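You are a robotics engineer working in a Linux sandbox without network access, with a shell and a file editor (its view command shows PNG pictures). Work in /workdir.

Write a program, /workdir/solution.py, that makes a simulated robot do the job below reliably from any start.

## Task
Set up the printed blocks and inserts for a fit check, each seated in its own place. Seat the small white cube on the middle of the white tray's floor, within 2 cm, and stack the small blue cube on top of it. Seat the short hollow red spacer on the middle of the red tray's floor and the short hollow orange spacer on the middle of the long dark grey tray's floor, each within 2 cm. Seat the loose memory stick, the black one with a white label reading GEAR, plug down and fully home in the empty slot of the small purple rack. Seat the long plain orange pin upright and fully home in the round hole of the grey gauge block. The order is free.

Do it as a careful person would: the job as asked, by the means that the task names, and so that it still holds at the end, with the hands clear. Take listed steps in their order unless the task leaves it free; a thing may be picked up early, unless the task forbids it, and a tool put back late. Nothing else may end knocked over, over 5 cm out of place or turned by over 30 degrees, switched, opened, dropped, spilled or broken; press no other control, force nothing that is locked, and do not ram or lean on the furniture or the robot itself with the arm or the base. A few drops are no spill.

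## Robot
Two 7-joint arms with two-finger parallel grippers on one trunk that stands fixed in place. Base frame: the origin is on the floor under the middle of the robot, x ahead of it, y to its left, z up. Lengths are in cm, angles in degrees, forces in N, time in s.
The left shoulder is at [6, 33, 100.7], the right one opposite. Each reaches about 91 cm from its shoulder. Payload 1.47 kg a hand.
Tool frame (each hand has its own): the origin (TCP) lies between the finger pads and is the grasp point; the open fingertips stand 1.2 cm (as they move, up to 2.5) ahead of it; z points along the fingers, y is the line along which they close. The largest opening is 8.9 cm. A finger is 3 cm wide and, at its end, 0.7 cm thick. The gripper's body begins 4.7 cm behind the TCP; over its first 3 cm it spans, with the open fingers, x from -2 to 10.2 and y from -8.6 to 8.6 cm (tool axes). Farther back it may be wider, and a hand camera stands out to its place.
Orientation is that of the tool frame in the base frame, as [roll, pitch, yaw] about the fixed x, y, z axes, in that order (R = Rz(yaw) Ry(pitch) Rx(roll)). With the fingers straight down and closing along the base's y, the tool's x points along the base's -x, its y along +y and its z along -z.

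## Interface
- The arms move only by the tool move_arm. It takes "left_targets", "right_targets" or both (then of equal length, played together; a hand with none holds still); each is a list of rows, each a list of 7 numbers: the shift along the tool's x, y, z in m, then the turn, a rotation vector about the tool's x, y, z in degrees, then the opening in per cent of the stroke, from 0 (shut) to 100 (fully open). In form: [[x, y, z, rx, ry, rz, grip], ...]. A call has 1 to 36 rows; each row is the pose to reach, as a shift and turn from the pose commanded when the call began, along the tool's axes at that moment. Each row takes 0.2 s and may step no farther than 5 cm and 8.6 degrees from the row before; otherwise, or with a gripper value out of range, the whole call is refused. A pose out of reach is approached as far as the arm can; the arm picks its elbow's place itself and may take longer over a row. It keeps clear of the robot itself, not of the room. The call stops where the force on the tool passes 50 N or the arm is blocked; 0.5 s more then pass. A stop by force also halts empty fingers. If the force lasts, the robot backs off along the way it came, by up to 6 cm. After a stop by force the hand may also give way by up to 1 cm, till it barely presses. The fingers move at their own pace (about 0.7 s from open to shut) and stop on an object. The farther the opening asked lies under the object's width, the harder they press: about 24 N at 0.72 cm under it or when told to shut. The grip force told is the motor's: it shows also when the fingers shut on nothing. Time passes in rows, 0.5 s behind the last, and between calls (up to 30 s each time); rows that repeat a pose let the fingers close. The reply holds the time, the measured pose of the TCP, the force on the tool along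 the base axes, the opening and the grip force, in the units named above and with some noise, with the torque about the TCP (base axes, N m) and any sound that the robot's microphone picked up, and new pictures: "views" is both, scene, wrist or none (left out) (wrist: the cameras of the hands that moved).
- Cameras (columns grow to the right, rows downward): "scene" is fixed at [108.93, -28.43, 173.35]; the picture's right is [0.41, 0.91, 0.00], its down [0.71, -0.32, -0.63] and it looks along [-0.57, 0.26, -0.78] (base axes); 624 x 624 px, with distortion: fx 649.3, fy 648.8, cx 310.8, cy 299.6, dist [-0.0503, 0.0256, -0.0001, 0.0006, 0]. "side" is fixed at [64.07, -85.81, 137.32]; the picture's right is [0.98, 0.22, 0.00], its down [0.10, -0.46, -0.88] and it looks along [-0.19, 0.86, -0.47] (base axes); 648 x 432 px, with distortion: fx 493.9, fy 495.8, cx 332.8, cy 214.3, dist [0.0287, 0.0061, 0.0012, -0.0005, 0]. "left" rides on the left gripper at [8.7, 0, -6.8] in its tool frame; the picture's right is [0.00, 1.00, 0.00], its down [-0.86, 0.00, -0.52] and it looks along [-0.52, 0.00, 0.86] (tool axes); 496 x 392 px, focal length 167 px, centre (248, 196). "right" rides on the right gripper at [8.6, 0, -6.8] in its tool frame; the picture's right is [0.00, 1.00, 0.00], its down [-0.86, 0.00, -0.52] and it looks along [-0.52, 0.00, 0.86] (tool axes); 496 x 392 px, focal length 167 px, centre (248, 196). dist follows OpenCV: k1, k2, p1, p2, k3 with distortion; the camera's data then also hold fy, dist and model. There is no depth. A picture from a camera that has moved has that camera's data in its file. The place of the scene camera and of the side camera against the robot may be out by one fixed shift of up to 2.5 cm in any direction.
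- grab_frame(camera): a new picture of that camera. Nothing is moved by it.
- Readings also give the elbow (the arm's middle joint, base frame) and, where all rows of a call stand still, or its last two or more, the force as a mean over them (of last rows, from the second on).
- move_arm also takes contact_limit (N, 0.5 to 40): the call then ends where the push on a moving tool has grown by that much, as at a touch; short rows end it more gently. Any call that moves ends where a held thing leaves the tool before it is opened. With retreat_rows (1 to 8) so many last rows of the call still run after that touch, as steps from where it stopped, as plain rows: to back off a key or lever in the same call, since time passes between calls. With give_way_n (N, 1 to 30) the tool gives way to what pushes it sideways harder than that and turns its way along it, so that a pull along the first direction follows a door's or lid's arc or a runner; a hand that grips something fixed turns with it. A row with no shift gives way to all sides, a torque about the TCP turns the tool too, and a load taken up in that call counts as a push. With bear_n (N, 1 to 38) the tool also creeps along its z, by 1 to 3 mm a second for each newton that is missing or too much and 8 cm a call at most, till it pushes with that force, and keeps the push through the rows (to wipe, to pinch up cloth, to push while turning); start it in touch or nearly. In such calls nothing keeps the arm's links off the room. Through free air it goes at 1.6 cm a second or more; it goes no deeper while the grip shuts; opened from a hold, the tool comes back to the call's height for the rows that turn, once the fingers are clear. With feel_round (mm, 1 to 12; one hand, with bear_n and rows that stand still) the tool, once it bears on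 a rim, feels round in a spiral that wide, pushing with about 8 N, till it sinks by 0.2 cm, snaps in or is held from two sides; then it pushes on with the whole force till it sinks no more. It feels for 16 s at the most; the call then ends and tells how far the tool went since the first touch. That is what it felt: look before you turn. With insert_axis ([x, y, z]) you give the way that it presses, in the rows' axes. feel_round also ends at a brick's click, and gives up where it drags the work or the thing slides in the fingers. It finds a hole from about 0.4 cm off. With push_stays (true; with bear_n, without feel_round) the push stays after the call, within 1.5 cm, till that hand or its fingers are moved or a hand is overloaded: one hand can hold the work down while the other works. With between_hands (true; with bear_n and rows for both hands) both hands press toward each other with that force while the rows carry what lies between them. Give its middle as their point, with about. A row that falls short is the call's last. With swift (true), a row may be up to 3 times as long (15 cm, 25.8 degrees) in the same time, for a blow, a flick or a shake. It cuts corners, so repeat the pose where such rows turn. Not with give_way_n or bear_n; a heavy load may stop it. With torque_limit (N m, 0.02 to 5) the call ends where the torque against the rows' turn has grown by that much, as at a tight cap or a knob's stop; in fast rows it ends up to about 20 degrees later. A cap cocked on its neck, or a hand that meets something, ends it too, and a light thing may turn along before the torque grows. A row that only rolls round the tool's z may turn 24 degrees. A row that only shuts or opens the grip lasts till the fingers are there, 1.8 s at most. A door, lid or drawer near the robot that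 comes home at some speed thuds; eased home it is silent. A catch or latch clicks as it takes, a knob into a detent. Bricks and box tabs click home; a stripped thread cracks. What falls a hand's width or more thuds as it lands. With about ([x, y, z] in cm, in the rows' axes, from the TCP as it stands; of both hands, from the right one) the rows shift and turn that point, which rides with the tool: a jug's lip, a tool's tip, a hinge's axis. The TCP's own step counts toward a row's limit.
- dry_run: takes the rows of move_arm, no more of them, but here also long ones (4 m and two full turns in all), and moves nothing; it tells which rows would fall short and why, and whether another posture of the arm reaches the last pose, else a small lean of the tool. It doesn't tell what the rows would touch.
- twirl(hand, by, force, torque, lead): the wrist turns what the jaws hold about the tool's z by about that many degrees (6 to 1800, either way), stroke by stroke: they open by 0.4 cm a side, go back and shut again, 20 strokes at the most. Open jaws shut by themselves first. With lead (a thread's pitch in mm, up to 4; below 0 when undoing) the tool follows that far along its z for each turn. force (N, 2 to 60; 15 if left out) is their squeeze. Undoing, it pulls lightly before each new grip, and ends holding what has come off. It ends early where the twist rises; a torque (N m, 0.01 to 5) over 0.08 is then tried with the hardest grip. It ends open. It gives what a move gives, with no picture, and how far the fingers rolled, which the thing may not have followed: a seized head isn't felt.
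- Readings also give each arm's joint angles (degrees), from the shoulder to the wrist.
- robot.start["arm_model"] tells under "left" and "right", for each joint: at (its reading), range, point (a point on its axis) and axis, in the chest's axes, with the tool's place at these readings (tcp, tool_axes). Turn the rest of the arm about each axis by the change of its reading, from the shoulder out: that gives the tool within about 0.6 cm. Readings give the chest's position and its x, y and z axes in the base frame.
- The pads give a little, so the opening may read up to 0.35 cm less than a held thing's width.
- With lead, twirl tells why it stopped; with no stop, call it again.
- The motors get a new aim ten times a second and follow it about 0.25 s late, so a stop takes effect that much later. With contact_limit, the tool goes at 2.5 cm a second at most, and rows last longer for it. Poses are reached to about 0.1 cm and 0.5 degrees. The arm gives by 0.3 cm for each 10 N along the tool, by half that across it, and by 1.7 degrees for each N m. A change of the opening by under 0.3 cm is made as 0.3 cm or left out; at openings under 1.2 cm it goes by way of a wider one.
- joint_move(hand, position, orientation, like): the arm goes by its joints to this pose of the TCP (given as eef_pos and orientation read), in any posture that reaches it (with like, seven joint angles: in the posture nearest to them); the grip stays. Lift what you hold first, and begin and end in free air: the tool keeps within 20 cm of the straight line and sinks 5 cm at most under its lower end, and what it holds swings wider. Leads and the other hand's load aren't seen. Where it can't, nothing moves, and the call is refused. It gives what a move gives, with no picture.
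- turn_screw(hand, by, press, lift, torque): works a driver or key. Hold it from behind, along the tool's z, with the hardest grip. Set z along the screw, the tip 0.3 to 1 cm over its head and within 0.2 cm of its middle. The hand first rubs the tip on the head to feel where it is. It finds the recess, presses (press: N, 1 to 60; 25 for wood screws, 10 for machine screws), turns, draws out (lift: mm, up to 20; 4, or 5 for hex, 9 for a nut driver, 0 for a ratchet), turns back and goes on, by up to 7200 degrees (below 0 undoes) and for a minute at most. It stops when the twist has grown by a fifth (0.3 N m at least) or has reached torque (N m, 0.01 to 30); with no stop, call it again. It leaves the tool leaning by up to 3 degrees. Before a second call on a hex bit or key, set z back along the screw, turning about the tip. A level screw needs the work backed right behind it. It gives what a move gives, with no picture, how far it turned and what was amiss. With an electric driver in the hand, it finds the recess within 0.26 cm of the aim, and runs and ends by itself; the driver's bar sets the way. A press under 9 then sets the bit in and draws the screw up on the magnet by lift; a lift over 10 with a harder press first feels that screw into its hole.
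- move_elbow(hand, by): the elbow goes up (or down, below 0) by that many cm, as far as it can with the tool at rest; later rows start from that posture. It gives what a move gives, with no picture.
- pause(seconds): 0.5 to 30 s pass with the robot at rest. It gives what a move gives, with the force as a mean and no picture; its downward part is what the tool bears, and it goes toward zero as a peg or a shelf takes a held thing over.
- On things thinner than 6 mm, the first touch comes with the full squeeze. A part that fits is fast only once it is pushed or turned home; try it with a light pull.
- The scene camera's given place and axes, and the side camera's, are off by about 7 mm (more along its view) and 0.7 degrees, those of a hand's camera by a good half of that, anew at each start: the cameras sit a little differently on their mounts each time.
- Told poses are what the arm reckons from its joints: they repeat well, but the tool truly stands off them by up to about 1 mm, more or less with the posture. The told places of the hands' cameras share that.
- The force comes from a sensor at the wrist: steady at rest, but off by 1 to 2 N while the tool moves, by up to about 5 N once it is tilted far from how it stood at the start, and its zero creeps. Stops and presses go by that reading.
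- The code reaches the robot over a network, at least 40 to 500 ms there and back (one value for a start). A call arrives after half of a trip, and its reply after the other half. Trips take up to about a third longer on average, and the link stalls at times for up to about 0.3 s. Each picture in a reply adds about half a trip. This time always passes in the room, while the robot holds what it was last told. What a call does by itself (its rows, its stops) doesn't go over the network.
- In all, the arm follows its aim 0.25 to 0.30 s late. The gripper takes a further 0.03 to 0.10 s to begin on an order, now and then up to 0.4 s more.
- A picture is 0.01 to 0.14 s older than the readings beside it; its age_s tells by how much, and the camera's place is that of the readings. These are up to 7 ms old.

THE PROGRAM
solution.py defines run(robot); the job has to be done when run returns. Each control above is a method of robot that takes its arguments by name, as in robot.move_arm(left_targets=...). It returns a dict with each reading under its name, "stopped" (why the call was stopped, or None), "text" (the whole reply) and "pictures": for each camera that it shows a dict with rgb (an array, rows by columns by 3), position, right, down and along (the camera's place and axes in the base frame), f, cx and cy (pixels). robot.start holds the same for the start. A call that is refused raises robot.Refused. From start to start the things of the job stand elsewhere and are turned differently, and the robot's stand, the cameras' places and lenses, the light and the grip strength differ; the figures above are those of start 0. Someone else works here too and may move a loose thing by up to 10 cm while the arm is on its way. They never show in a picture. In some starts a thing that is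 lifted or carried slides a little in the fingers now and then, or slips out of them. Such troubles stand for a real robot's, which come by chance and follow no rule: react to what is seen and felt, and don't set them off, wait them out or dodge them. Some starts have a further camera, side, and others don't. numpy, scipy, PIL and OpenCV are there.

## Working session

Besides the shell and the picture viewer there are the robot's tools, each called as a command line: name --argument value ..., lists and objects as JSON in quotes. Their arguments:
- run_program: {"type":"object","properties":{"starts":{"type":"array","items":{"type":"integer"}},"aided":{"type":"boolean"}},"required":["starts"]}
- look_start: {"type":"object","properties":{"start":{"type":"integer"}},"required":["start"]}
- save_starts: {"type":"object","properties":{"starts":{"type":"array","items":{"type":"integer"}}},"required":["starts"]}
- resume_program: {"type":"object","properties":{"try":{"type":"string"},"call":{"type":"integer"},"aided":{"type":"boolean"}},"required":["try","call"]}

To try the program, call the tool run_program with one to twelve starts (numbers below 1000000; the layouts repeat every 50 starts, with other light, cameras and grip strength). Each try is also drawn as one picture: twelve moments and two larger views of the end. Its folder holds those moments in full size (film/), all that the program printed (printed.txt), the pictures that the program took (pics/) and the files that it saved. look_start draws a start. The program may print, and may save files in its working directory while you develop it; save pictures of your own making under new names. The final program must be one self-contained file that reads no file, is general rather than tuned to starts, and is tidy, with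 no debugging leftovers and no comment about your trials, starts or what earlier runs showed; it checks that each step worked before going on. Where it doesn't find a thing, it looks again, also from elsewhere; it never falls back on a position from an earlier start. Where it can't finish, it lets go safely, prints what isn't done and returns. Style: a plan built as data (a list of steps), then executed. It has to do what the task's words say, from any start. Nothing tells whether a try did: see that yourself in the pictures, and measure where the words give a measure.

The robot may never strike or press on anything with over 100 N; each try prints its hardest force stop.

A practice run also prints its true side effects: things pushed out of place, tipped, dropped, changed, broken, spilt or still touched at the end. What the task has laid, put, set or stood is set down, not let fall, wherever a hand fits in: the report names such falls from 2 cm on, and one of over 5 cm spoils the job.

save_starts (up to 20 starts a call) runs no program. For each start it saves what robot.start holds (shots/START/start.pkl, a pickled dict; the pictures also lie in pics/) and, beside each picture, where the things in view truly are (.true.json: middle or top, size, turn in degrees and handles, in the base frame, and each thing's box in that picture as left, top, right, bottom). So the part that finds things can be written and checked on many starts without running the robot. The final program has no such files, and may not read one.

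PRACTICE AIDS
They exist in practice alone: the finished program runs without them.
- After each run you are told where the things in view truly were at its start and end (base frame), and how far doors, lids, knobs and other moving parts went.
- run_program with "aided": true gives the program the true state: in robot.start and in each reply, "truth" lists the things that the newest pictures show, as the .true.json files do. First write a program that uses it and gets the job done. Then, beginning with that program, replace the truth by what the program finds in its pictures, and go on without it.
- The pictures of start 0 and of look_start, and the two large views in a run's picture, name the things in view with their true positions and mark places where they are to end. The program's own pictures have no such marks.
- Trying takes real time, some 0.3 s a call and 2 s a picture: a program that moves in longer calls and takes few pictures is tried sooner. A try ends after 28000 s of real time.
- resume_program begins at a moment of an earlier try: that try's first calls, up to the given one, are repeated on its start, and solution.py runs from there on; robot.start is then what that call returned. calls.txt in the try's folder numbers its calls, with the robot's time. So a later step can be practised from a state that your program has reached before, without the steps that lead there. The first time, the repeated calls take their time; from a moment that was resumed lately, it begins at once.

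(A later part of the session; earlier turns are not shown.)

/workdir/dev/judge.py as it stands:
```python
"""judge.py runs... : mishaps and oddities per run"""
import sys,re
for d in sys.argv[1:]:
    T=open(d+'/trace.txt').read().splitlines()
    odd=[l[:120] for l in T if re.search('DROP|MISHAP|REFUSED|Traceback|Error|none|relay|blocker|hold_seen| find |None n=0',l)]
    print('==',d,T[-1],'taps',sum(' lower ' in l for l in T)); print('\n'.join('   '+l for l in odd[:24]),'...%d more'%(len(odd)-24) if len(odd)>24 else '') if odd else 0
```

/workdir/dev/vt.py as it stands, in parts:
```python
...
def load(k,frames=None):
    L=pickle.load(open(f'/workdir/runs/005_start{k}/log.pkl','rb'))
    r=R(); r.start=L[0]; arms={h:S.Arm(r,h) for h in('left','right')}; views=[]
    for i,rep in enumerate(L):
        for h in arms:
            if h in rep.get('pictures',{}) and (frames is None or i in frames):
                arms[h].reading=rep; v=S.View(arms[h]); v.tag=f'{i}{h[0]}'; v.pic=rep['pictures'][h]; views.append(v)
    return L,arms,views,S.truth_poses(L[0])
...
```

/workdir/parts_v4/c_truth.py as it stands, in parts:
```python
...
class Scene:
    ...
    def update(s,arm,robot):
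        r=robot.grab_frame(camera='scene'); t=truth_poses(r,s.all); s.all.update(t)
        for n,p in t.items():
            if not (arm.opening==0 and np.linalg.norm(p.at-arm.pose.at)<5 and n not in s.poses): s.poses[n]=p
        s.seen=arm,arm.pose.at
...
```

run_program --starts '[150,151,152,153,154,155,157,158]' --aided true

```text
start 150: the program ran to its end; ended at 395 s after 200 calls; force stops 0; side effects: none; picture: runs/023_start150/film.png
truly, at the start (base frame, cm): printed test cube middle [41.7, -0.3, 91.0], turned 11.0 degrees; finished parts tray top [68.0, -8.5, 90.3], turned -90.0 degrees; printed test cube middle [55.0, -11.3, 91.0], turned 88.0 degrees; printed spacer middle [50.1, -31.9, 91.0], turned 135.0 degrees; scrap tray top [64.4, -31.9, 90.3], turned -132.0 degrees; printed spacer middle [44.5, -14.0, 91.0], turned -17.0 degrees; small prints tray top [48.9, 35.3, 90.3], turned -140.0 degrees; memory stick middle [49.1, 2.0, 93.9], turned -90.0 degrees; left rack slot top [50.0, -18.3, 90.4], turned -90.0 degrees; printed test pin middle [47.2, 12.4, 93.0], turned -103.0 degrees; gauge bore top [50.0, 3.0, 90.5], turned -90.0 degrees; memory stick middle [50.0, -21.7, 93.0], turned -90.0 degrees; bore gauge middle [50.0, 3.0, 91.7], turned -90.0 degrees; stick rack middle [50.0, -20.0, 90.7], turned -90.0 degrees; small prints tray middle [48.9, 35.3, 91.2], turned -140.0 degrees; printer purge button middle [76.9, 16.5, 105.2], slid to -0.0 (shut 0.0, open 0.2)
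truly, at the end (base frame, cm): printed test cube middle [67.9, -8.6, 91.4], turned 59.0 degrees; finished parts tray top [68.0, -8.5, 90.3], turned -90.0 degrees; printed test cube middle [68.0, -8.5, 93.4], turned 90.0 degrees; printed spacer middle [64.5, -31.9, 91.4], turned 139.0 degrees; scrap tray top [64.4, -31.9, 90.3], turned -132.0 degrees; printed spacer middle [48.9, 35.2, 91.4], turned -20.0 degrees; small prints tray top [48.9, 35.3, 90.3], turned -140.0 degrees; memory stick middle [50.0, -18.3, 93.0], turned -89.0 degrees; left rack slot top [50.1, -18.3, 90.4], turned -91.0 degrees; printed test pin middle [49.9, 2.9, 93.5], turned -104.0 degrees; gauge bore top [50.0, 2.9, 90.5], turned -90.0 degrees; small prints tray middle [48.9, 35.3, 91.2], turned -140.0 degrees
truly, parts that move: printer purge button slides from 0 (shut) to 2 (open) mm: -0 at the start, -0 to -0 on the way, -0 at the end; printer print button slides from 0 (shut) to 2 (open) mm: -0 at the start, -0 to -0 on the way, -0 at the end; printer home button slides from 0 (shut) to 2 (open) mm: -0 at the start, -0 to -0 on the way, -0 at the end; printer bed out button slides from 0 (shut) to 2 (open) mm: -0 at the start, -0 to -0 on the way, -0 at the end; printer stop button slides from 0 (shut) to 2 (open) mm: -0 at the start, -0 to -0 on the way, -0 at the end; printer power switch turns from -12 (shut) to 12 (open) degrees: 12 at the start, 12 to 12 on the way, 12 at the end; printer load button slides from 0 (shut) to 2 (open) mm: -0 at the start, -0 to -0 on the way, -0 at the end
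white cube: the fingers did not close on the white cube
Everything is seated.

start 151: the program ran to its end; ended at 371 s after 181 calls; force stops 0; side effects: none; picture: runs/023_start151/film.png
truly, at the start (base frame, cm): printed test cube middle [45.2, 14.1, 91.0], turned -143.0 degrees; finished parts tray top [68.4, 0.7, 90.3], turned -104.0 degrees; printed test cube middle [52.7, -4.9, 91.0], turned 45.0 degrees; printed spacer middle [47.1, -34.3, 91.0], turned 18.0 degrees; scrap tray top [69.4, -26.9, 90.3], turned -53.0 degrees; printed spacer middle [39.6, -13.9, 91.0], turned -55.0 degrees; small prints tray top [45.4, 36.7, 90.3], turned 74.0 degrees; memory stick middle [49.1, 7.0, 93.9], turned -90.0 degrees; left rack slot top [50.0, -13.3, 90.4], turned -90.0 degrees; printed test pin middle [36.2, -2.7, 93.0], turned -3.0 degrees; gauge bore top [50.0, 8.0, 90.5], turned -90.0 degrees; memory stick middle [50.0, -16.7, 93.0], turned -90.0 degrees; stick rack middle [50.0, -15.0, 90.7], turned -90.0 degrees; bore gauge middle [50.0, 8.0, 91.7], turned -90.0 degrees; small prints tray middle [45.4, 36.7, 91.2], turned 74.0 degrees; printer purge button middle [76.9, 21.5, 105.2], slid to -0.0 (shut 0.0, open 0.2)
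truly, at the end (base frame, cm): printed test cube middle [68.3, 0.8, 91.4], turned -134.0 degrees; finished parts tray top [68.4, 0.7, 90.3], turned -104.0 degrees; printed test cube middle [68.4, 0.8, 93.4], turned 46.0 degrees; printed spacer middle [69.5, -26.9, 91.4], turned 25.0 degrees; scrap tray top [69.4, -26.9, 90.3], turned -53.0 degrees; printed spacer middle [45.6, 36.7, 91.4], turned -48.0 degrees; small prints tray top [45.4, 36.7, 90.3], turned 74.0 degrees; memory stick middle [50.0, -13.3, 93.0], turned 89.0 degrees; left rack slot top [50.0, -13.3, 90.4], turned -90.0 degrees; printed test pin middle [50.2, 8.0, 93.5], turned 1.0 degrees; gauge bore top [50.2, 8.0, 90.5], turned -90.0 degrees; small prints tray middle [45.4, 36.7, 91.2], turned 74.0 degrees
truly, parts that move: printer purge button slides from 0 (shut) to 2 (open) mm: -0 at the start, -0 to -0 on the way, -0 at the end; printer print button slides from 0 (shut) to 2 (open) mm: -0 at the start, -0 to -0 on the way, -0 at the end; printer heat button slides from 0 (shut) to 2 (open) mm: -0 at the start, -0 to -0 on the way, -0 at the end; printer stop button slides from 0 (shut) to 2 (open) mm: -0 at the start, -0 to -0 on the way, -0 at the end; printer load button slides from 0 (shut) to 2 (open) mm: -0 at the start, -0 to -0 on the way, -0 at the end; printer bed out button slides from 0 (shut) to 2 (open) mm: -0 at the start, -0 to -0 on the way, -0 at the end; dryer start button slides from 0 (shut) to 2 (open) mm: -0 at the start, -0 to -0 on the way, -0 at the end; printer power switch turns from -12 (shut) to 12 (open) degrees: 12 at the start, 12 to 12 on the way, 12 at the end
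Everything is seated.

start 152: the program ran to its end; ended at 418 s after 231 calls; force stops 0; side effects: none; picture: runs/023_start152/film.png
truly, at the start (base frame, cm): printed test cube middle [36.4, 8.8, 91.0], turned 78.0 degrees; finished parts tray top [68.0, -3.5, 90.3], turned -90.0 degrees; printed test cube middle [44.2, -10.6, 91.0], turned -66.0 degrees; printed spacer middle [54.9, -42.0, 91.0], turned 146.0 degrees; scrap tray top [61.5, -26.7, 90.3], turned -109.0 degrees; printed spacer middle [36.8, 0.4, 91.0], turned 115.0 degrees; small prints tray top [50.5, 44.5, 90.3], turned -57.0 degrees; memory stick middle [49.1, 7.0, 93.9], turned -90.0 degrees; left rack slot top [50.0, -13.3, 90.4], turned -90.0 degrees; printed test pin middle [41.6, -3.6, 93.0], turned 166.0 degrees; gauge bore top [50.0, 8.0, 90.5], turned -90.0 degrees; bore gauge middle [50.0, 8.0, 91.7], turned -90.0 degrees; memory stick middle [50.0, -16.7, 93.0], turned -90.0 degrees; stick rack middle [50.0, -15.0, 90.7], turned -90.0 degrees; scrap tray middle [61.5, -26.7, 91.7], turned -109.0 degrees; small prints tray middle [50.5, 44.5, 91.2], turned -57.0 degrees
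truly, at the end (base frame, cm): printed test cube middle [68.0, -3.5, 91.4], turned 30.0 degrees; finished parts tray top [68.0, -3.5, 90.3], turned -90.0 degrees; printed test cube middle [68.0, -3.5, 93.4], turned -15.0 degrees; printed spacer middle [61.5, -26.7, 91.4], turned 152.0 degrees; scrap tray top [61.5, -26.7, 90.3], turned -109.0 degrees; printed spacer middle [50.6, 44.5, 91.4], turned 167.0 degrees; small prints tray top [50.5, 44.5, 90.3], turned -57.0 degrees; memory stick middle [50.0, -13.2, 93.0], turned 90.0 degrees; left rack slot top [50.0, -13.3, 90.4], turned -90.0 degrees; printed test pin middle [50.1, 8.0, 93.5], turned 170.0 degrees; gauge bore top [50.1, 8.0, 90.5], turned -90.0 degrees; small prints tray middle [50.5, 44.5, 91.2], turned -57.0 degrees
truly, parts that move: printer print button slides from 0 (shut) to 2 (open) mm: -0 at the start, -0 to -0 on the way, -0 at the end; dryer start button slides from 0 (shut) to 2 (open) mm: -0 at the start, -0 to -0 on the way, -0 at the end; printer unload button slides from 0 (shut) to 2 (open) mm: -0 at the start, -0 to -0 on the way, -0 at the end; printer power switch turns from -12 (shut) to 12 (open) degrees: 12 at the start, 12 to 12 on the way, 12 at the end; printer home button slides from 0 (shut) to 2 (open) mm: -0 at the start, -0 to -0 on the way, -0 at the end; printer stop button slides from 0 (shut) to 2 (open) mm: -0 at the start, -0 to -0 on the way, -0 at the end
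blue cube: stopped in row 6 (right hand): the held thing left the tool; the commanded pose is now the measured one
red spacer: stopped in row 6 (right hand): the held thing left the tool; the commanded pose is now the measured one
Everything is seated.

start 153: the program ran to its end; ended at 426 s after 220 calls; force stops 0; side effects: none; picture: runs/023_start153/film.png
truly, at the start (base frame, cm): printed test cube middle [43.9, 22.3, 91.0], turned 53.0 degrees; finished parts tray top [73.0, -3.5, 90.3], turned -90.0 degrees; printed test cube middle [56.5, -4.6, 91.0], turned 71.0 degrees; printed spacer middle [49.8, -33.3, 91.0], turned -71.0 degrees; scrap tray top [75.0, -28.5, 90.3], turned -99.0 degrees; printed spacer middle [43.6, 6.3, 91.0], turned 87.0 degrees; small prints tray top [48.3, 45.5, 90.3], turned 105.0 degrees; memory stick middle [54.1, 7.0, 93.9], turned -90.0 degrees; left rack slot top [55.0, -13.3, 90.4], turned -90.0 degrees; printed test pin middle [67.9, 20.5, 93.0], turned -158.0 degrees; gauge bore top [55.0, 8.0, 90.5], turned -90.0 degrees; bore gauge middle [55.0, 8.0, 91.7], turned -90.0 degrees; memory stick middle [55.0, -16.7, 93.0], turned -90.0 degrees; stick rack middle [55.0, -15.0, 90.7], turned -90.0 degrees; small prints tray middle [48.3, 45.5, 91.2], turned 105.0 degrees
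truly, at the end (base frame, cm): printed test cube middle [73.1, -3.6, 91.4], turned 45.0 degrees; finished parts tray top [73.0, -3.5, 90.3], turned -90.0 degrees; printed test cube middle [73.1, -3.6, 93.4], turned 30.0 degrees; printed spacer middle [75.0, -28.6, 91.4], turned -62.0 degrees; scrap tray top [75.0, -28.5, 90.3], turned -99.0 degrees; printed spacer middle [48.3, 45.5, 91.4], turned 90.0 degrees; small prints tray top [48.3, 45.5, 90.3], turned 105.0 degrees; memory stick middle [55.0, -13.3, 93.0], turned -90.0 degrees; left rack slot top [55.1, -13.3, 90.4], turned -90.0 degrees; printed test pin middle [55.1, 8.0, 93.5], turned -166.0 degrees; gauge bore top [55.1, 8.0, 90.5], turned -90.0 degrees; small prints tray middle [48.3, 45.5, 91.2], turned 105.0 degrees
truly, parts that move: printer print button slides from 0 (shut) to 2 (open) mm: -0 at the start, -0 to -0 on the way, -0 at the end; printer stop button slides from 0 (shut) to 2 (open) mm: -0 at the start, -0 to -0 on the way, -0 at the end; printer load button slides from 0 (shut) to 2 (open) mm: -0 at the start, -0 to -0 on the way, -0 at the end; printer purge button slides from 0 (shut) to 2 (open) mm: -0 at the start, -0 to -0 on the way, -0 at the end; printer power switch turns from -12 (shut) to 12 (open) degrees: 12 at the start, 12 to 12 on the way, 12 at the end; dryer start button slides from 0 (shut) to 2 (open) mm: -0 at the start, -0 to -0 on the way, -0 at the end; printer heat button slides from 0 (shut) to 2 (open) mm: -0 at the start, -0 to -0 on the way, -0 at the end; printer bed out button slides from 0 (shut) to 2 (open) mm: -0 at the start, -0 to -0 on the way, -0 at the end
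stick: stopped in row 36 (left hand): the held thing left the tool; the commanded pose is now the measured one
Everything is seated.

start 154: the program ran to its end; ended at 443 s after 215 calls; force stops 0; side effects: none; picture: runs/023_start154/film.png
truly, at the start (base frame, cm): printed test cube middle [43.9, 3.9, 91.0], turned 179.0 degrees; finished parts tray top [68.0, -8.5, 90.3], turned -90.0 degrees; printed test cube middle [55.9, -28.9, 91.0], turned 123.0 degrees; printed spacer middle [44.7, -45.0, 91.0], turned 124.0 degrees; scrap tray top [67.0, -31.0, 90.3], turned -90.0 degrees; printed spacer middle [42.1, -2.6, 91.0], turned 66.0 degrees; small prints tray top [48.6, 31.5, 90.3], turned 82.0 degrees; memory stick middle [49.1, 2.0, 93.9], turned -90.0 degrees; left rack slot top [50.0, -18.3, 90.4], turned -90.0 degrees; printed test pin middle [57.5, 10.3, 93.0], turned 68.0 degrees; gauge bore top [50.0, 3.0, 90.5], turned -90.0 degrees; memory stick middle [50.0, -21.7, 93.0], turned -90.0 degrees; bore gauge middle [50.0, 3.0, 91.7], turned -90.0 degrees; stick rack middle [50.0, -20.0, 90.7], turned -90.0 degrees; small prints tray middle [48.6, 31.5, 91.2], turned 82.0 degrees; printer purge button middle [76.9, 16.5, 105.2], slid to -0.0 (shut 0.0, open 0.2)
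truly, at the end (base frame, cm): printed test cube middle [68.0, -8.6, 91.4], turned 179.0 degrees; finished parts tray top [68.0, -8.5, 90.3], turned -90.0 degrees; printed test cube middle [67.9, -8.5, 93.4], turned 119.0 degrees; printed spacer middle [67.0, -31.1, 91.4], turned 126.0 degrees; scrap tray top [67.0, -31.0, 90.3], turned -90.0 degrees; printed spacer middle [48.7, 31.4, 91.4], turned 63.0 degrees; small prints tray top [48.6, 31.5, 90.3], turned 82.0 degrees; memory stick middle [50.0, -18.3, 93.0], turned 90.0 degrees; left rack slot top [50.0, -18.4, 90.4], turned -90.0 degrees; printed test pin middle [50.1, 2.9, 93.5], turned 67.0 degrees; gauge bore top [50.1, 2.9, 90.5], turned -90.0 degrees; small prints tray middle [48.6, 31.5, 91.2], turned 82.0 degrees
truly, parts that move: printer purge button slides from 0 (shut) to 2 (open) mm: -0 at the start, -0 to -0 on the way, -0 at the end; printer print button slides from 0 (shut) to 2 (open) mm: -0 at the start, -0 to -0 on the way, -0 at the end; printer heat button slides from 0 (shut) to 2 (open) mm: -0 at the start, -0 to -0 on the way, -0 at the end; printer home button slides from 0 (shut) to 2 (open) mm: -0 at the start, -0 to -0 on the way, -0 at the end; printer bed out button slides from 0 (shut) to 2 (open) mm: -0 at the start, -0 to -0 on the way, -0 at the end; printer power switch turns from -12 (shut) to 12 (open) degrees: 12 at the start, 12 to 12 on the way, 12 at the end; printer stop button slides from 0 (shut) to 2 (open) mm: -0 at the start, -0 to -0 on the way, -0 at the end
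red spacer: stopped in row 13 (right hand): the held thing left the tool; the commanded pose is now the measured one
Everything is seated.

start 155: the program ran to its end; ended at 367 s after 174 calls; force stops 0; side effects: none; picture: runs/023_start155/film.png
truly, at the start (base frame, cm): printed test cube middle [41.8, 12.0, 91.0], turned 155.0 degrees; finished parts tray top [57.4, -11.0, 90.3], turned -90.0 degrees; printed test cube middle [45.4, -30.5, 91.0], turned 71.0 degrees; printed spacer middle [36.1, -33.3, 91.0], turned -160.0 degrees; scrap tray top [65.1, -32.6, 90.3], turned 169.0 degrees; printed spacer middle [31.9, -22.4, 91.0], turned 89.0 degrees; small prints tray top [42.9, 43.7, 90.3], turned 108.0 degrees; memory stick middle [44.1, 2.0, 93.9], turned -90.0 degrees; left rack slot top [45.0, -18.3, 90.4], turned -90.0 degrees; printed test pin middle [33.8, 5.7, 93.0], turned -115.0 degrees; gauge bore top [45.0, 3.0, 90.5], turned -90.0 degrees; memory stick middle [45.0, -21.7, 93.0], turned -90.0 degrees; stick rack middle [45.0, -20.0, 90.7], turned -90.0 degrees; bore gauge middle [45.0, 3.0, 91.7], turned -90.0 degrees; finished parts tray middle [57.4, -11.0, 91.5], turned -90.0 degrees; scrap tray middle [65.1, -32.6, 91.7], turned 169.0 degrees
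truly, at the end (base frame, cm): printed test cube middle [57.4, -11.2, 91.4], turned 150.0 degrees; finished parts tray top [57.4, -11.0, 90.3], turned -90.0 degrees; printed test cube middle [57.3, -11.1, 93.4], turned 75.0 degrees; printed spacer middle [65.2, -32.7, 91.4], turned 141.0 degrees; scrap tray top [65.1, -32.6, 90.3], turned 169.0 degrees; printed spacer middle [42.9, 43.7, 91.4], turned -155.0 degrees; small prints tray top [42.9, 43.7, 90.3], turned 108.0 degrees; memory stick middle [45.0, -18.3, 93.0], turned -90.0 degrees; left rack slot top [45.0, -18.3, 90.4], turned -90.0 degrees; printed test pin middle [45.0, 3.0, 93.5], turned -112.0 degrees; gauge bore top [45.0, 3.0, 90.5], turned -90.0 degrees; small prints tray middle [42.9, 43.7, 91.2], turned 108.0 degrees; memory stick middle [45.0, -21.7, 93.0], turned -90.0 degrees
truly, parts that move: printer print button slides from 0 (shut) to 2 (open) mm: -0 at the start, -0 to -0 on the way, -0 at the end; printer home button slides from 0 (shut) to 2 (open) mm: -0 at the start, -0 to -0 on the way, -0 at the end; printer stop button slides from 0 (shut) to 2 (open) mm: -0 at the start, -0 to -0 on the way, -0 at the end; printer purge button slides from 0 (shut) to 2 (open) mm: -0 at the start, -0 to -0 on the way, -0 at the end; printer load button slides from 0 (shut) to 2 (open) mm: -0 at the start, -0 to -0 on the way, -0 at the end; printer power switch turns from -12 (shut) to 12 (open) degrees: 12 at the start, 12 to 12 on the way, 12 at the end; dryer start button slides from 0 (shut) to 2 (open) mm: -0 at the start, -0 to -0 on the way, -0 at the end
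Everything is seated.

start 157: the program ran to its end; ended at 360 s after 178 calls; force stops 0; side effects: none; picture: runs/023_start157/film.png
truly, at the start (base frame, cm): printed test cube middle [36.8, 15.3, 91.0], turned 16.0 degrees; finished parts tray top [69.2, -1.0, 90.3], turned 101.0 degrees; printed test cube middle [49.5, -1.0, 91.0], turned -112.0 degrees; printed spacer middle [44.0, -35.9, 91.0], turned -99.0 degrees; scrap tray top [64.3, -26.2, 90.3], turned 68.0 degrees; printed spacer middle [38.1, -14.4, 91.0], turned -117.0 degrees; small prints tray top [48.8, 34.7, 90.3], turned 30.0 degrees; memory stick middle [49.1, 7.0, 93.9], turned -90.0 degrees; left rack slot top [50.0, -13.3, 90.4], turned -90.0 degrees; printed test pin middle [47.2, 15.8, 93.0], turned 159.0 degrees; gauge bore top [50.0, 8.0, 90.5], turned -90.0 degrees; bore gauge middle [50.0, 8.0, 91.7], turned -90.0 degrees; memory stick middle [50.0, -16.7, 93.0], turned -90.0 degrees; stick rack middle [50.0, -15.0, 90.7], turned -90.0 degrees; small prints tray middle [48.8, 34.7, 91.2], turned 30.0 degrees; printer purge button middle [76.9, 21.5, 105.2], slid to -0.0 (shut 0.0, open 0.2)
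truly, at the end (base frame, cm): printed test cube middle [69.3, -1.0, 91.4], turned -65.0 degrees; finished parts tray top [69.2, -1.0, 90.3], turned 101.0 degrees; printed test cube middle [69.2, -1.0, 93.4], turned -124.0 degrees; printed spacer middle [64.3, -26.3, 91.4], turned -102.0 degrees; scrap tray top [64.3, -26.2, 90.3], turned 68.0 degrees; printed spacer middle [48.8, 34.7, 91.4], turned -59.0 degrees; small prints tray top [48.8, 34.7, 90.3], turned 30.0 degrees; memory stick middle [50.0, -13.3, 93.0], turned 90.0 degrees; left rack slot top [50.0, -13.3, 90.4], turned -90.0 degrees; printed test pin middle [50.1, 8.0, 93.5], turned 155.0 degrees; gauge bore top [50.1, 8.0, 90.5], turned -90.0 degrees; small prints tray middle [48.8, 34.7, 91.2], turned 30.0 degrees
truly, parts that move: printer purge button slides from 0 (shut) to 2 (open) mm: -0 at the start, -0 to -0 on the way, -0 at the end; printer print button slides from 0 (shut) to 2 (open) mm: -0 at the start, -0 to -0 on the way, -0 at the end; printer heat button slides from 0 (shut) to 2 (open) mm: -0 at the start, -0 to -0 on the way, -0 at the end; printer stop button slides from 0 (shut) to 2 (open) mm: -0 at the start, -0 to -0 on the way, -0 at the end; printer power switch turns from -12 (shut) to 12 (open) degrees: 12 at the start, 12 to 12 on the way, 12 at the end; printer load button slides from 0 (shut) to 2 (open) mm: -0 at the start, -0 to -0 on the way, -0 at the end
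Everything is seated.

start 158: the program ran to its end; ended at 403 s after 218 calls; force stops 0; side effects: spacer tipped; picture: runs/023_start158/film.png
truly, at the start (base frame, cm): printed test cube middle [42.1, 11.0, 91.0], turned 3.0 degrees; finished parts tray top [63.5, -10.7, 90.3], turned -93.0 degrees; printed test cube middle [51.2, -15.9, 91.0], turned -33.0 degrees; printed spacer middle [42.9, -32.9, 91.0], turned 65.0 degrees; scrap tray top [46.4, -47.3, 90.3], turned -32.0 degrees; printed spacer middle [35.7, -8.6, 91.0], turned -98.0 degrees; small prints tray top [47.8, 38.5, 90.3], turned -134.0 degrees; memory stick middle [44.1, 2.0, 93.9], turned -90.0 degrees; left rack slot top [45.0, -18.3, 90.4], turned -90.0 degrees; printed test pin middle [33.1, 16.8, 93.0], turned -121.0 degrees; gauge bore top [45.0, 3.0, 90.5], turned -90.0 degrees; memory stick middle [45.0, -21.7, 93.0], turned -90.0 degrees; stick rack middle [45.0, -20.0, 90.7], turned -90.0 degrees; bore gauge middle [45.0, 3.0, 91.7], turned -90.0 degrees; printer purge button middle [71.9, 16.5, 105.2], slid to -0.0 (shut 0.0, open 0.2); printer heat button middle [71.9, 19.7, 105.2], slid to -0.0 (shut 0.0, open 0.2)
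truly, at the end (base frame, cm): 
truly, parts that move: printer purge button slides from 0 (shut) to 2 (open) mm: -0 at the start, -0 to -0 on the way, -0 at the end; printer heat button slides from 0 (shut) to 2 (open) mm: -0 at the start, -0 to -0 on the way, -0 at the end; printer print button slides from 0 (shut) to 2 (open) mm: -0 at the start, -0 to -0 on the way, -0 at the end; printer stop button slides from 0 (shut) to 2 (open) mm: -0 at the start, -0 to -0 on the way, -0 at the end; printer load button slides from 0 (shut) to 2 (open) mm: -0 at the start, -0 to -0 on the way, -0 at the end
red spacer: stopped in row 6 (right hand): the held thing left the tool; the commanded pose is now the measured one
Everything is seated.
```

View /workdir/runs/023_start158/film.png

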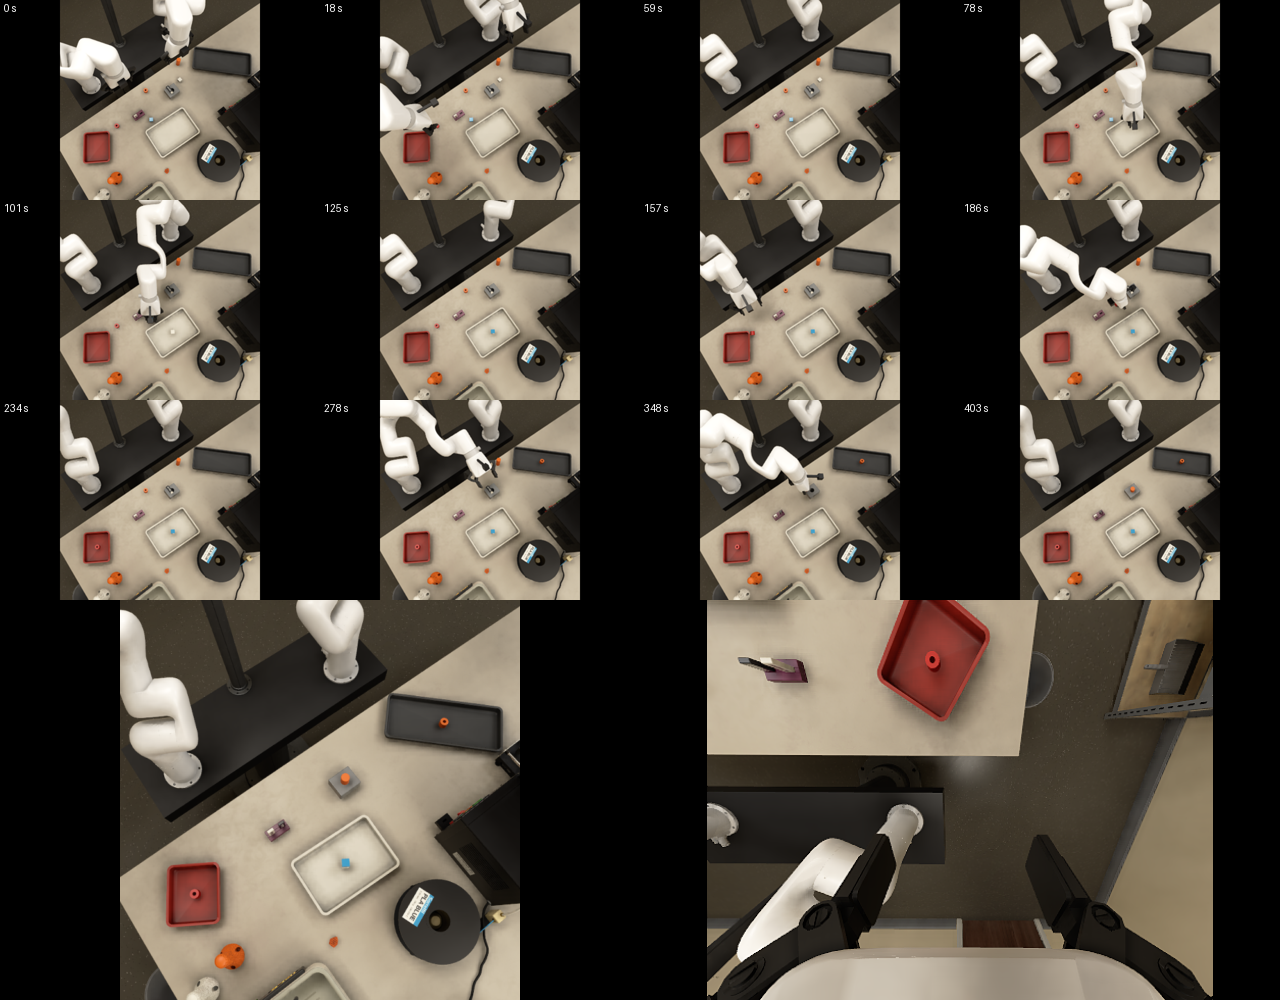

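```bash
cd /workdir && cat runs/023_start158/trace.txt; python3 dev/judge.py runs/023_start15[0-7]; cat dev/timeline.py
```

```text
13 discover bench 89.87 white tray:0.90 red tray:0.85 dark tray:0.88 gauge:0.66 rack:0.71
20 discover bench 89.89 pin:0.86 stick:0.70 white cube:0.77 blue cube:0.69 red spacer:0.87 orange spacer:0.87
25 check white cube 0.89/0.89 (42.09 11.03 90.90 h3 l0) n=8
28 lower left None
30 take white cube left (41.39 11.00 93.12 h3 l30) hold (-0.50 0.00 -2.27 h0 l-30) play 1.1
33 hold_seen white cube (-0.50 0.00 -2.27 h0 l-30) -> (-0.37 0.00 -2.40 h0 l-30)
33 check white tray 0.75/0.62 (63.49 -10.67 91.41 h177 l0) n=8
35 bring (63.49 -10.67 91.26 h327 l0) hand (62.74 -10.19 93.52 h-33 l30) bench 89.91
36 lower left 0.31
40 check white cube 0.90/0.90 (63.44 -10.62 91.26 h327 l0) n=1
44 check blue cube 0.71/0.71 (51.22 -15.88 90.91 h56 l0) n=8
47 lower left None
49 take blue cube left (50.63 -15.49 93.12 h-34 l30) hold (-0.50 0.00 -2.27 h0 l-30) play 0.7
52 check white cube 0.98/0.98 (63.46 -10.63 91.26 h327 l0) n=2
54 bring (63.46 -10.63 93.26 h327 l0) hand (62.87 -10.25 95.47 h-33 l30) bench 89.91
55 lower left 0.05
59 check blue cube 0.88/0.88 (63.42 -10.63 93.26 h327 l0) n=1
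65 check red spacer 0.88/0.91 (42.90 -32.89 90.93 h10 l0) n=6
68 lower right None
70 take red spacer right (42.45 -32.36 93.14 h-50 l30) hold (-0.50 0.00 -2.27 h0 l-30) play 1.1
72 MISHAP bring stopped in row 6 (right hand): the held thing left the tool; the commanded pose is now the measured one
79 check red tray 0.91/0.91 (46.42 -47.26 91.70 h58 l0) n=6
85 find red spacer 0.66 (44.78 -36.98 91.15 h150 l90) n=2
85 route red spacer none
86 route red spacer none
87 relay red spacer (46.40 -8.60 91.15 h0 l90)
90 check red spacer 0.81/0.81 (44.79 -36.97 91.14 h150 l90) n=3
93 lower right -0.24
96 take red spacer right (45.33 -36.02 92.64 h60 l0) hold (-1.10 -0.00 -1.50 h-90 l90) play 1.1
101 bring (46.40 -8.60 91.15 h0 l90) hand (46.40 -7.50 92.65 h90 l0) bench 89.94
102 lower right -0.09
106 check red spacer 0.84/0.85 (46.49 -8.56 91.15 h-1 l90) n=1
109 check red spacer 0.72/0.73 (46.50 -8.56 91.15 h-1 l90) n=2
112 lower right -0.18
115 take red spacer right (44.29 -8.54 92.82 h-1 l55) hold (-0.10 0.00 -2.76 h0 l35) play 0.7
118 check red tray  (46.42 -47.26 91.69 h58 l0) n=6
120 bring (46.42 -47.26 91.29 h298 l0) hand (47.20 -48.73 93.50 h-62 l-35) bench 89.94
121 lower right 0.18
125 check red spacer 0.86/0.86 (46.28 -47.12 91.30 h298 l0) n=1
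130 check orange spacer 0.93/0.93 (35.68 -8.60 90.95 h-16 l0) n=7
133 lower left None
135 take orange spacer left (35.35 -7.99 93.17 h-61 l30) hold (-0.50 0.00 -2.27 h0 l-30) play 1.1
138 check dark tray 0.85/0.80 (47.78 38.49 91.20 h136 l0) n=5
140 bring (47.78 38.49 91.30 h361 l0) hand (47.08 38.48 93.51 h1 l30) bench 89.95
141 lower left 0.05
145 check orange spacer 0.82/0.82 (47.73 38.56 91.30 h361 l0) n=1
150 check stick 0.82/0.82 (44.11 2.03 93.86 h0 l90) n=8
153 lower right -0.22
156 take stick right (41.80 2.03 96.21 h0 l60) hold (-0.88 0.00 -3.18 h0 l30) play 1.1
159 check rack 0.73/0.73 (44.98 -20.00 90.66 h0 l0) n=7
161 bring (44.97 -18.30 92.96 h0 l0) hand (47.32 -18.29 95.28 h0 l-30) bench 89.96
163 lower right 0.06
164 lower right -0.01
168 check stick 0.80/0.68 (45.18 -18.25 92.96 h1 l0) n=1
172 lower right None
177 check stick 0.71/0.61 (45.01 -18.26 92.96 h1 l0) n=1
181 check pin 0.83/0.84 (33.04 16.81 92.96 h7 l0) n=7
184 lower right None
186 take pin right (32.90 16.47 96.26 h67 l15) hold (-0.50 0.00 -3.28 h0 l-15) play 1.1
189 check gauge 0.76/0.76 (44.98 3.01 91.71 h0 l0) n=9
191 bring (44.98 3.01 93.46 h60 l0) hand (44.80 2.69 96.76 h60 l15) bench 89.96
193 lower right 0.03
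194 lower right 0.0
198 check pin 0.88/0.68 (45.21 3.13 93.46 h52 l0) n=1
201 check pin 0.79/0.61 (45.19 3.11 93.46 h52 l0) n=2
201 check gauge 0.65/0.65 (44.99 3.01 91.71 h0 l0) n=10
204 check stick 0.64/0.54 (45.00 -18.23 92.96 h0 l0) n=2
204 check rack 0.67/0.67 (44.98 -20.00 90.66 h0 l0) n=8
208 check orange spacer 0.87/0.85 (47.74 38.54 91.31 h359 l0) n=2
208 check dark tray 0.93/0.93 (47.78 38.49 91.21 h136 l0) n=6
212 check red spacer 0.88/0.87 (46.31 -47.19 91.33 h298 l0) n=2
212 check red tray 0.92/0.92 (46.40 -47.26 91.73 h58 l0) n=7
215 check blue cube 0.77/0.77 (63.41 -10.63 93.33 h327 l0) n=2
215 check white cube  (63.45 -10.62 91.33 h327 l0) n=2
218 check white cube  (63.45 -10.62 91.33 h327 l0) n=2
218 check white tray 0.82/0.65 (63.48 -10.68 91.48 h177 l0) n=9
219 cpu 33
== runs/023_start150 201 cpu 30 taps 16
   28 MISHAP take the fingers did not close on the white cube
   40 find white cube 0.76 (43.25 -9.73 91.08 h3 l0) n=2 
== runs/023_start151 182 cpu 28 taps 15
   33 hold_seen white cube (-0.50 0.00 -2.27 h0 l-30) -> (-0.36 0.00 -2.41 h0 l-30) 
== runs/023_start152 232 cpu 34 taps 17
   32 hold_seen white cube (-0.50 0.00 -2.27 h0 l-30) -> (-0.41 0.00 -2.36 h0 l-30)
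   50 MISHAP bring stopped in row 6 (right hand): the held thing left the tool; the commanded pose is now the measured one
   63 find blue cube 0.66 (46.91 -10.56 90.89 h-11 l0) n=2
   76 hold_seen blue cube (-0.76 0.00 -2.12 h0 l-30) -> (-0.84 0.00 -2.03 h0 l-30)
   96 MISHAP bring stopped in row 6 (right hand): the held thing left the tool; the commanded pose is now the measured one
   109 find red spacer 0.89 (54.71 -39.79 90.91 h-9 l0) n=2 
== runs/023_start153 221 cpu 29 taps 18
   32 hold_seen white cube (-0.50 0.00 -2.27 h0 l-30) -> (-0.57 0.00 -2.20 h0 l-30)
   109 MISHAP bring stopped in row 36 (left hand): the held thing left the tool; the commanded pose is now the measured one
   122 find stick 0.70 (47.39 15.66 90.35 h175 l90) n=2
   122 route stick none
   123 route stick none
   124 relay stick (46.40 -0.60 90.35 h-30 l90) 
== runs/023_start154 216 cpu 30 taps 21
   51 hold_seen blue cube (-0.50 0.00 -2.27 h0 l-30) -> (-0.42 0.00 -2.36 h0 l-30)
   69 MISHAP bring stopped in row 13 (right hand): the held thing left the tool; the commanded pose is now the measured one
   82 find red spacer 0.78 (54.25 -37.07 91.00 h-13 l0) n=2
   132 MISHAP bring the stick cannot be left at its goal 
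== runs/023_start155 175 cpu 28 taps 15
   93 hold_seen orange spacer (-0.50 0.00 -2.27 h0 l-30) -> (-0.59 0.00 -2.17 h0 l-30) 
== runs/023_start157 179 cpu 30 taps 15
   51 hold_seen blue cube (-0.50 0.00 -2.27 h0 l-30) -> (-0.43 0.00 -2.34 h0 l-30) 
import sys,pickle,numpy as np
from scipy.spatial.transform import Rotation as Ro
np.set_printoptions(precision=1,suppress=True)
def things(r):
    T=r.get('truth',[]); by=lambda n:[t for t in T if t['name']==n and 'centre' in t]; o={}
    for names,key in ((('W','B'),'printed test cube'),(('R','O'),'printed spacer'),(('stick','knob'),'memory stick'),(('pin',),'printed test pin'),(('gauge',),'bore gauge'),(('rack',),'stick rack')):
        if len(by(key))==len(names): o.update(zip(names,by(key)))
    return o
for d in sys.argv[1:]:
    L=pickle.load(open(d+'/log.pkl','rb')); print('==',d); last={}; hold={}; minel=999
    for i,(n,kw,r) in enumerate(L):
        if 'left_eef_pos' in r: rd=r; minel=min(minel,r['left_elbow'][2],r['right_elbow'][2])
        h=next((h for h in('left','right') if h+'_targets' in kw),None)
        st=r.get('stopped')
        if n=='dry_run':
            for k,v in r.items():
                if 'short' in k: print(i,'dry',k[:5],str(v)[:130])
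            continue
        if st and 'touch' not in st and 'contact' not in st: print(i,h,'t',r['time'],st[:70],np.array(r[h+'_eef_pos']),{k:v for k,v in r.items() if 'sound' in k})
        for k,t in things(r).items():
            c=np.array(t['centre']); hh=[h for h in('left','right') if np.linalg.norm(c-rd[h+'_eef_pos'])<5.5 and rd[h+'_grasp_force']>8 and rd[h+'_grip_width']>1]
            if hh and k in('W','B','R','O','stick','pin'):
                R=Ro.from_euler('xyz',rd[hh[0]+'_orientation'],degrees=True).as_matrix(); loc=(c-rd[hh[0]+'_eef_pos'])@R
                if k in hold and np.linalg.norm(hold[k]-loc)>0.22: print(i,'  slide',k,hold[k],loc,'tilt',t['tilt'],n,list(kw))
                if k not in hold or np.linalg.norm(hold[k]-loc)>0.22: hold[k]=loc
            else:
                hold.pop(k,None)
                if k in last and np.linalg.norm(last[k]-c)>0.45: print(i,'  moved',k,last[k],'->',c,'yaw',t['yaw'],'tilt',t['tilt'],'hand',h,np.array(rd[(h or 'left')+'_eef_pos']))
            last[k]=c
    print('lowest elbow',minel)
```

```bash
cd /workdir && cat > dev/slips.py <<'EOF'
import sys,pickle,glob,numpy as np
sys.path.insert(0,'dev')
np.set_printoptions(precision=1,suppress=True,linewidth=200)
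def things(r):
    T=r.get('truth',[]); by=lambda n:[t for t in T if t['name']==n and 'centre' in t]; o={}
    for names,key in ((('W','B'),'printed test cube'),(('R','O'),'printed spacer'),(('stick','knob'),'memory stick'),(('pin',),'printed test pin')):
        if len(by(key))==len(names): o.update(zip(names,by(key)))
    return o
n=0
for f in sorted(glob.glob('runs/*/log.pkl')):
    try: L=pickle.load(open(f,'rb'))
    except Exception as e: continue
    n+=1
    for i,(nm,kw,r) in enumerate(L):
        if isinstance(r,dict) and r.get('stopped') and 'left the tool' in r['stopped']:
            h='left' if 'left_targets' in kw else 'right'
            p=np.array(r[h+'_eef_pos']); 
            j=i-1
            while not(isinstance(L[j][2],dict) and h+'_eef_pos' in L[j][2]): j-=1
            prev=L[j][2]
            # which thing
            before={}
            for k in range(i): 
                if isinstance(L[k][2],dict): before.update(things(L[k][2]))
            pp=np.array(prev[h+'_eef_pos'])
            name=min(before,key=lambda k:np.linalg.norm(np.array(before[k]['centre'])-pp)) if before else None
            after=[things(L[k][2]).get(name) for k in range(i,min(i+14,len(L))) if isinstance(L[k][2],dict)]
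            after=[a for a in after if a]
            print(f[5:-8],i,h,name,r['stopped'][11:18],'from',pp,'at',p,'ori',np.array(r[h+'_orientation']),'|',*[(np.array(a['centre']),a['tilt'],a['yaw']) for a in after[:1]+after[-1:]])
print(n)
EOF
python3 dev/slips.py; python3 - <<'EOF'
import pickle
L=pickle.load(open('/workdir/runs/023_start158/log.pkl','rb'))
print([t for t in L[0][2]['truth'] if 'spacer' in t['name']])
for i in range(70,90):
    r=L[i][2]
    print(i,L[i][0],r.get('time'),r.get('right_eef_pos'),r.get('right_grip_width'),[ (t['centre'],t['tilt'],t['yaw']) for t in r.get('truth',[]) if 'spacer' in t['name']][:1])
print(L[72][2]['text'])
EOF
```

```text
[{'name': 'printed spacer', 'centre': [42.9, -32.9, 91.0], 'size': [2.4, 2.4, 2.0], 'yaw': 65.0, 'tilt': 0, 'foot_top_z': [90.0, 92.0]}, {'name': 'printed spacer', 'centre': [35.7, -8.6, 91.0], 'size': [2.4, 2.4, 2.0], 'yaw': -98.0, 'tilt': 0, 'foot_top_z': [90.0, 92.0]}]
70 dry_run None None None [([42.9, -32.9, 92.3], 0, 65.0)]
71 move_arm 144.2 [42.89, -37.04, 97.96] 0.84 [([44.8, -37.0, 91.1], 90, 60.0)]
72 move_arm 145.2 [42.88, -37.02, 97.95] 0.84 [([44.8, -37.0, 91.1], 90, 60.0)]
73 move_arm 146.2 [42.88, -37.02, 97.95] 1.44 [([44.8, -37.0, 91.1], 90, 60.0)]
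74 move_arm 148.2 [42.89, -37.03, 105.0] 1.44 [([44.8, -37.0, 91.1], 90, 60.0)]
75 move_arm 149.6 [42.89, -37.01, 104.98] 8.89 [([44.8, -37.0, 91.1], 90, 60.0)]
76 dry_run None None None [([44.8, -37.0, 91.1], 90, 60.0)]
77 move_arm 151.8 [41.69, -39.25, 102.64] 8.89 [([44.8, -37.0, 91.1], 90, 60.0)]
78 move_arm 152.6 [41.7, -39.26, 102.64] 8.89 [([44.8, -37.0, 91.1], 90, 60.0)]
79 dry_run None None None [([44.8, -37.0, 91.1], 90, 60.0)]
80 move_arm 154.5 [35.03, -43.16, 102.72] 8.89 [([44.8, -37.0, 91.1], 90, 60.0)]
81 move_arm 155.3 [35.02, -43.17, 102.74] 8.89 [([44.8, -37.0, 91.1], 90, 60.0)]
82 dry_run None None None [([44.8, -37.0, 91.1], 90, 60.0)]
83 move_arm 157.4 [36.57, -29.28, 102.7] 8.89 [([44.8, -37.0, 91.1], 90, 60.0)]
84 move_arm 158.2 [36.56, -29.31, 102.7] 8.89 [([44.8, -37.0, 91.1], 90, 60.0)]
85 move_arm 162.1 [26.99, -52.02, 119.89] 8.89 [([44.8, -37.0, 91.1], 90, 60.0)]
86 dry_run None None None [([44.8, -37.0, 91.1], 90, 60.0)]
87 dry_run None None None [([44.8, -37.0, 91.1], 90, 60.0)]
88 move_arm 166.0 [45.24, -35.87, 99.64] 8.89 [([44.8, -37.0, 91.1], 90, 60.0)]
89 move_arm 166.8 [45.22, -35.9, 99.65] 8.89 [([44.8, -37.0, 91.1], 90, 60.0)]
time: 145.2
left_eef_pos: [27.02, 51.88, 120.0]
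left_orientation: [179.9, -9.7, 0.3]
left_ft_force: [-0.1, 0.5, -0.5]
left_mean force: [-0.11, 0.42, -0.31]
left_torque: [-0.08, -0.03, -0.01]
left_grip_width: 8.89
left_grasp_force: 0.1
left_joint angles: [-9.8, -41.3, -19.6, 112.2, -8.7, 98.5, -27.5]
left_elbow: [-9.7, 32.11, 126.0]
right_eef_pos: [42.88, -37.02, 97.95]
right_orientation: [-179.9, -29.8, -48.9]
right_ft_force: [-0.1, 0.5, 0.2]
right_mean force: [-0.09, 0.44, 0.26]
right_torque: [-0.05, 0.0, -0.01]
right_grip_width: 0.84
right_grasp_force: 0.0
right_joint angles: [-16.6, -35.5, 19.7, 153.3, -16.9, 42.1, 61.2]
right_elbow: [-5.9, -27.59, 127.41]
right joints allow a turn about the tool's z of: [170.0, -260.0]
chest position: [0.01, -0.0, 100.7]
chest axes: [[1.0, 0.0, 0.0], [0.0, 1.0, 0.0], [0.0, 0.0, 1.0]]Traceback (most recent call last):
  File "/workdir/dev/slips.py", line 14, in <module>
    for i,(nm,kw,r) in enumerate(L):
          ^^^^^^^^^
ValueError: too many values to unpack (expected 3)
```

```bash
cd /workdir && sed -i "s/    n+=1/    if not isinstance(L,list) or len(L[0])!=3: continue\n    n+=1/" dev/slips.py && python3 dev/slips.py
```

```text
007_start1 20 left W row 2 ( from [44.8 14.6 95.2] at [44.8 14.6 99.1] ori [-180.   -30.1  -53.2] | (array([44.2, 15.3, 91. ]), 0, -132.0) (array([44.2, 15.3, 91. ]), 0, -132.0)
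007_start2 77 left O row 7 ( from [36.3  0.9 97.2] at [41.5 17.4 97.2] ori [179.8 -30.1 -24.4] | (array([40.3, 11.4, 91. ]), 0, 121.0) (array([40.3, 11.4, 93. ]), 1, 122.0)
007_start2 172 left stick row 3 ( from [40.   4.2 95.1] at [ 40.    4.2 103.1] ori [-179.8  -44.8  -30.4] | (array([45.5,  4.5, 90.4]), 90, 22.0) (array([45.5,  4.5, 90.4]), 90, 22.0)
007_start5 20 left W row 1 ( from [41.2 12.3 95.2] at [41.2 12.3 95.8] ori [-179.6  -30.1  -25.6] | (array([41.8, 11.8, 91. ]), 0, 157.0) (array([41.7, 11.7, 93. ]), 0, 157.0)
007_start6 76 left O row 2 ( from [ 51.1 -27.8  95.3] at [ 51.  -27.8 100.2] ori [179.7 -40.4 -30.7] | (array([ 52. , -27.9,  91. ]), 0, -148.0) (array([ 52. , -27.9,  93. ]), 0, -149.0)
008_start6 26 right W row 2 ( from [46.   4.1 94.8] at [46.   4.2 99.1] ori [179.9 -29.7   3.4] | (array([45.6,  4.3, 91. ]), 0, 97.0) (array([45.6,  4.3, 91. ]), 0, 97.0)
008_start6 44 right W row 9 ( from [44.9  4.3 99.2] at [65.4 -7.6 99.2] ori [179.9 -30.   13.8] | (array([56.2, -5.5, 91. ]), 90, 67.0) (array([56.2, -5.5, 91. ]), 90, 67.0)
010_start101 109 left stick row 1 ( from [ 47.3 -13.3 102.1] at [ 47.3 -13.3 102.1] ori [-179.9   40.2 -179.7] | (array([ 54.9, -10.2,  90.4]), 90, -174.0) (array([ 55. , -10.3,  90.4]), 90, -175.0)
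011_start59 112 left O row 10  from [ 40.4 -25.2  97.3] at [ 41.1 -10.9  97.2] ori [179.4 -30.3 -43.6] | (array([ 41.1, -19.4,  91. ]), 180, -162.0) (array([ 41.1, -19.4,  91. ]), 180, -162.0)
011_start60 26 left W row 4 ( from [40.6 -3.8 94.8] at [ 40.5  -3.8 100.8] ori [-180.   -30.1  -17.1] | (array([42.2, -4.1, 91. ]), 0, -14.0) (array([42.2, -4.1, 91. ]), 0, -14.0)
016_start112 41 right stick row 11  from [ 52.4 -10.6 101.2] at [ 52.3 -13.2 101.7] ori [-179.8   38.9 -179.5] | (array([ 56. , -13.5,  91.8]), 90, 91.0) (array([ 56. , -13.5,  91.8]), 90, 91.0)
023_start152 49 right B row 6 ( from [ 43.6 -10.9  94.4] at [49.2 -9.5 95.8] ori [179.5 -30.   25.5] | (array([ 46.8, -10.5,  91. ]), 0, -12.0) (array([ 46.8, -10.5,  91. ]), 0, -12.0)
023_start152 95 right R row 6 ( from [ 54.2 -41.9  94.4] at [ 55.4 -35.9  97.9] ori [-179.9  -30.2   -8.6] | (array([ 54.7, -39.8,  91. ]), 0, 146.0) (array([ 54.7, -39.8,  91. ]), 0, 146.0)
023_start153 108 left stick row 36  from [51.8  7.  97.7] at [ 43.6   3.4 100.6] ori [-179.8    0.2 -130.8] | (array([47.4, 15.7, 90.4]), 90, -95.0) (array([47.4, 15.7, 90.4]), 90, -95.0)
023_start154 68 right R row 13  from [ 44.1 -44.6  94.5] at [ 57.1 -34.   98. ] ori [179.7 -29.8 -32. ] | (array([ 54.3, -37.1,  91. ]), 0, 127.0) (array([ 54.3, -37.1,  91. ]), 0, 127.0)
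023_start158 71 right R row 6 ( from [ 42.4 -32.3  94.5] at [ 42.9 -37.   98. ] ori [-179.9  -29.7  -48.8] | (array([ 44.8, -37. ,  91.1]), 90, 60.0) (array([ 44.8, -37. ,  91.1]), 90, 60.0)
71
```

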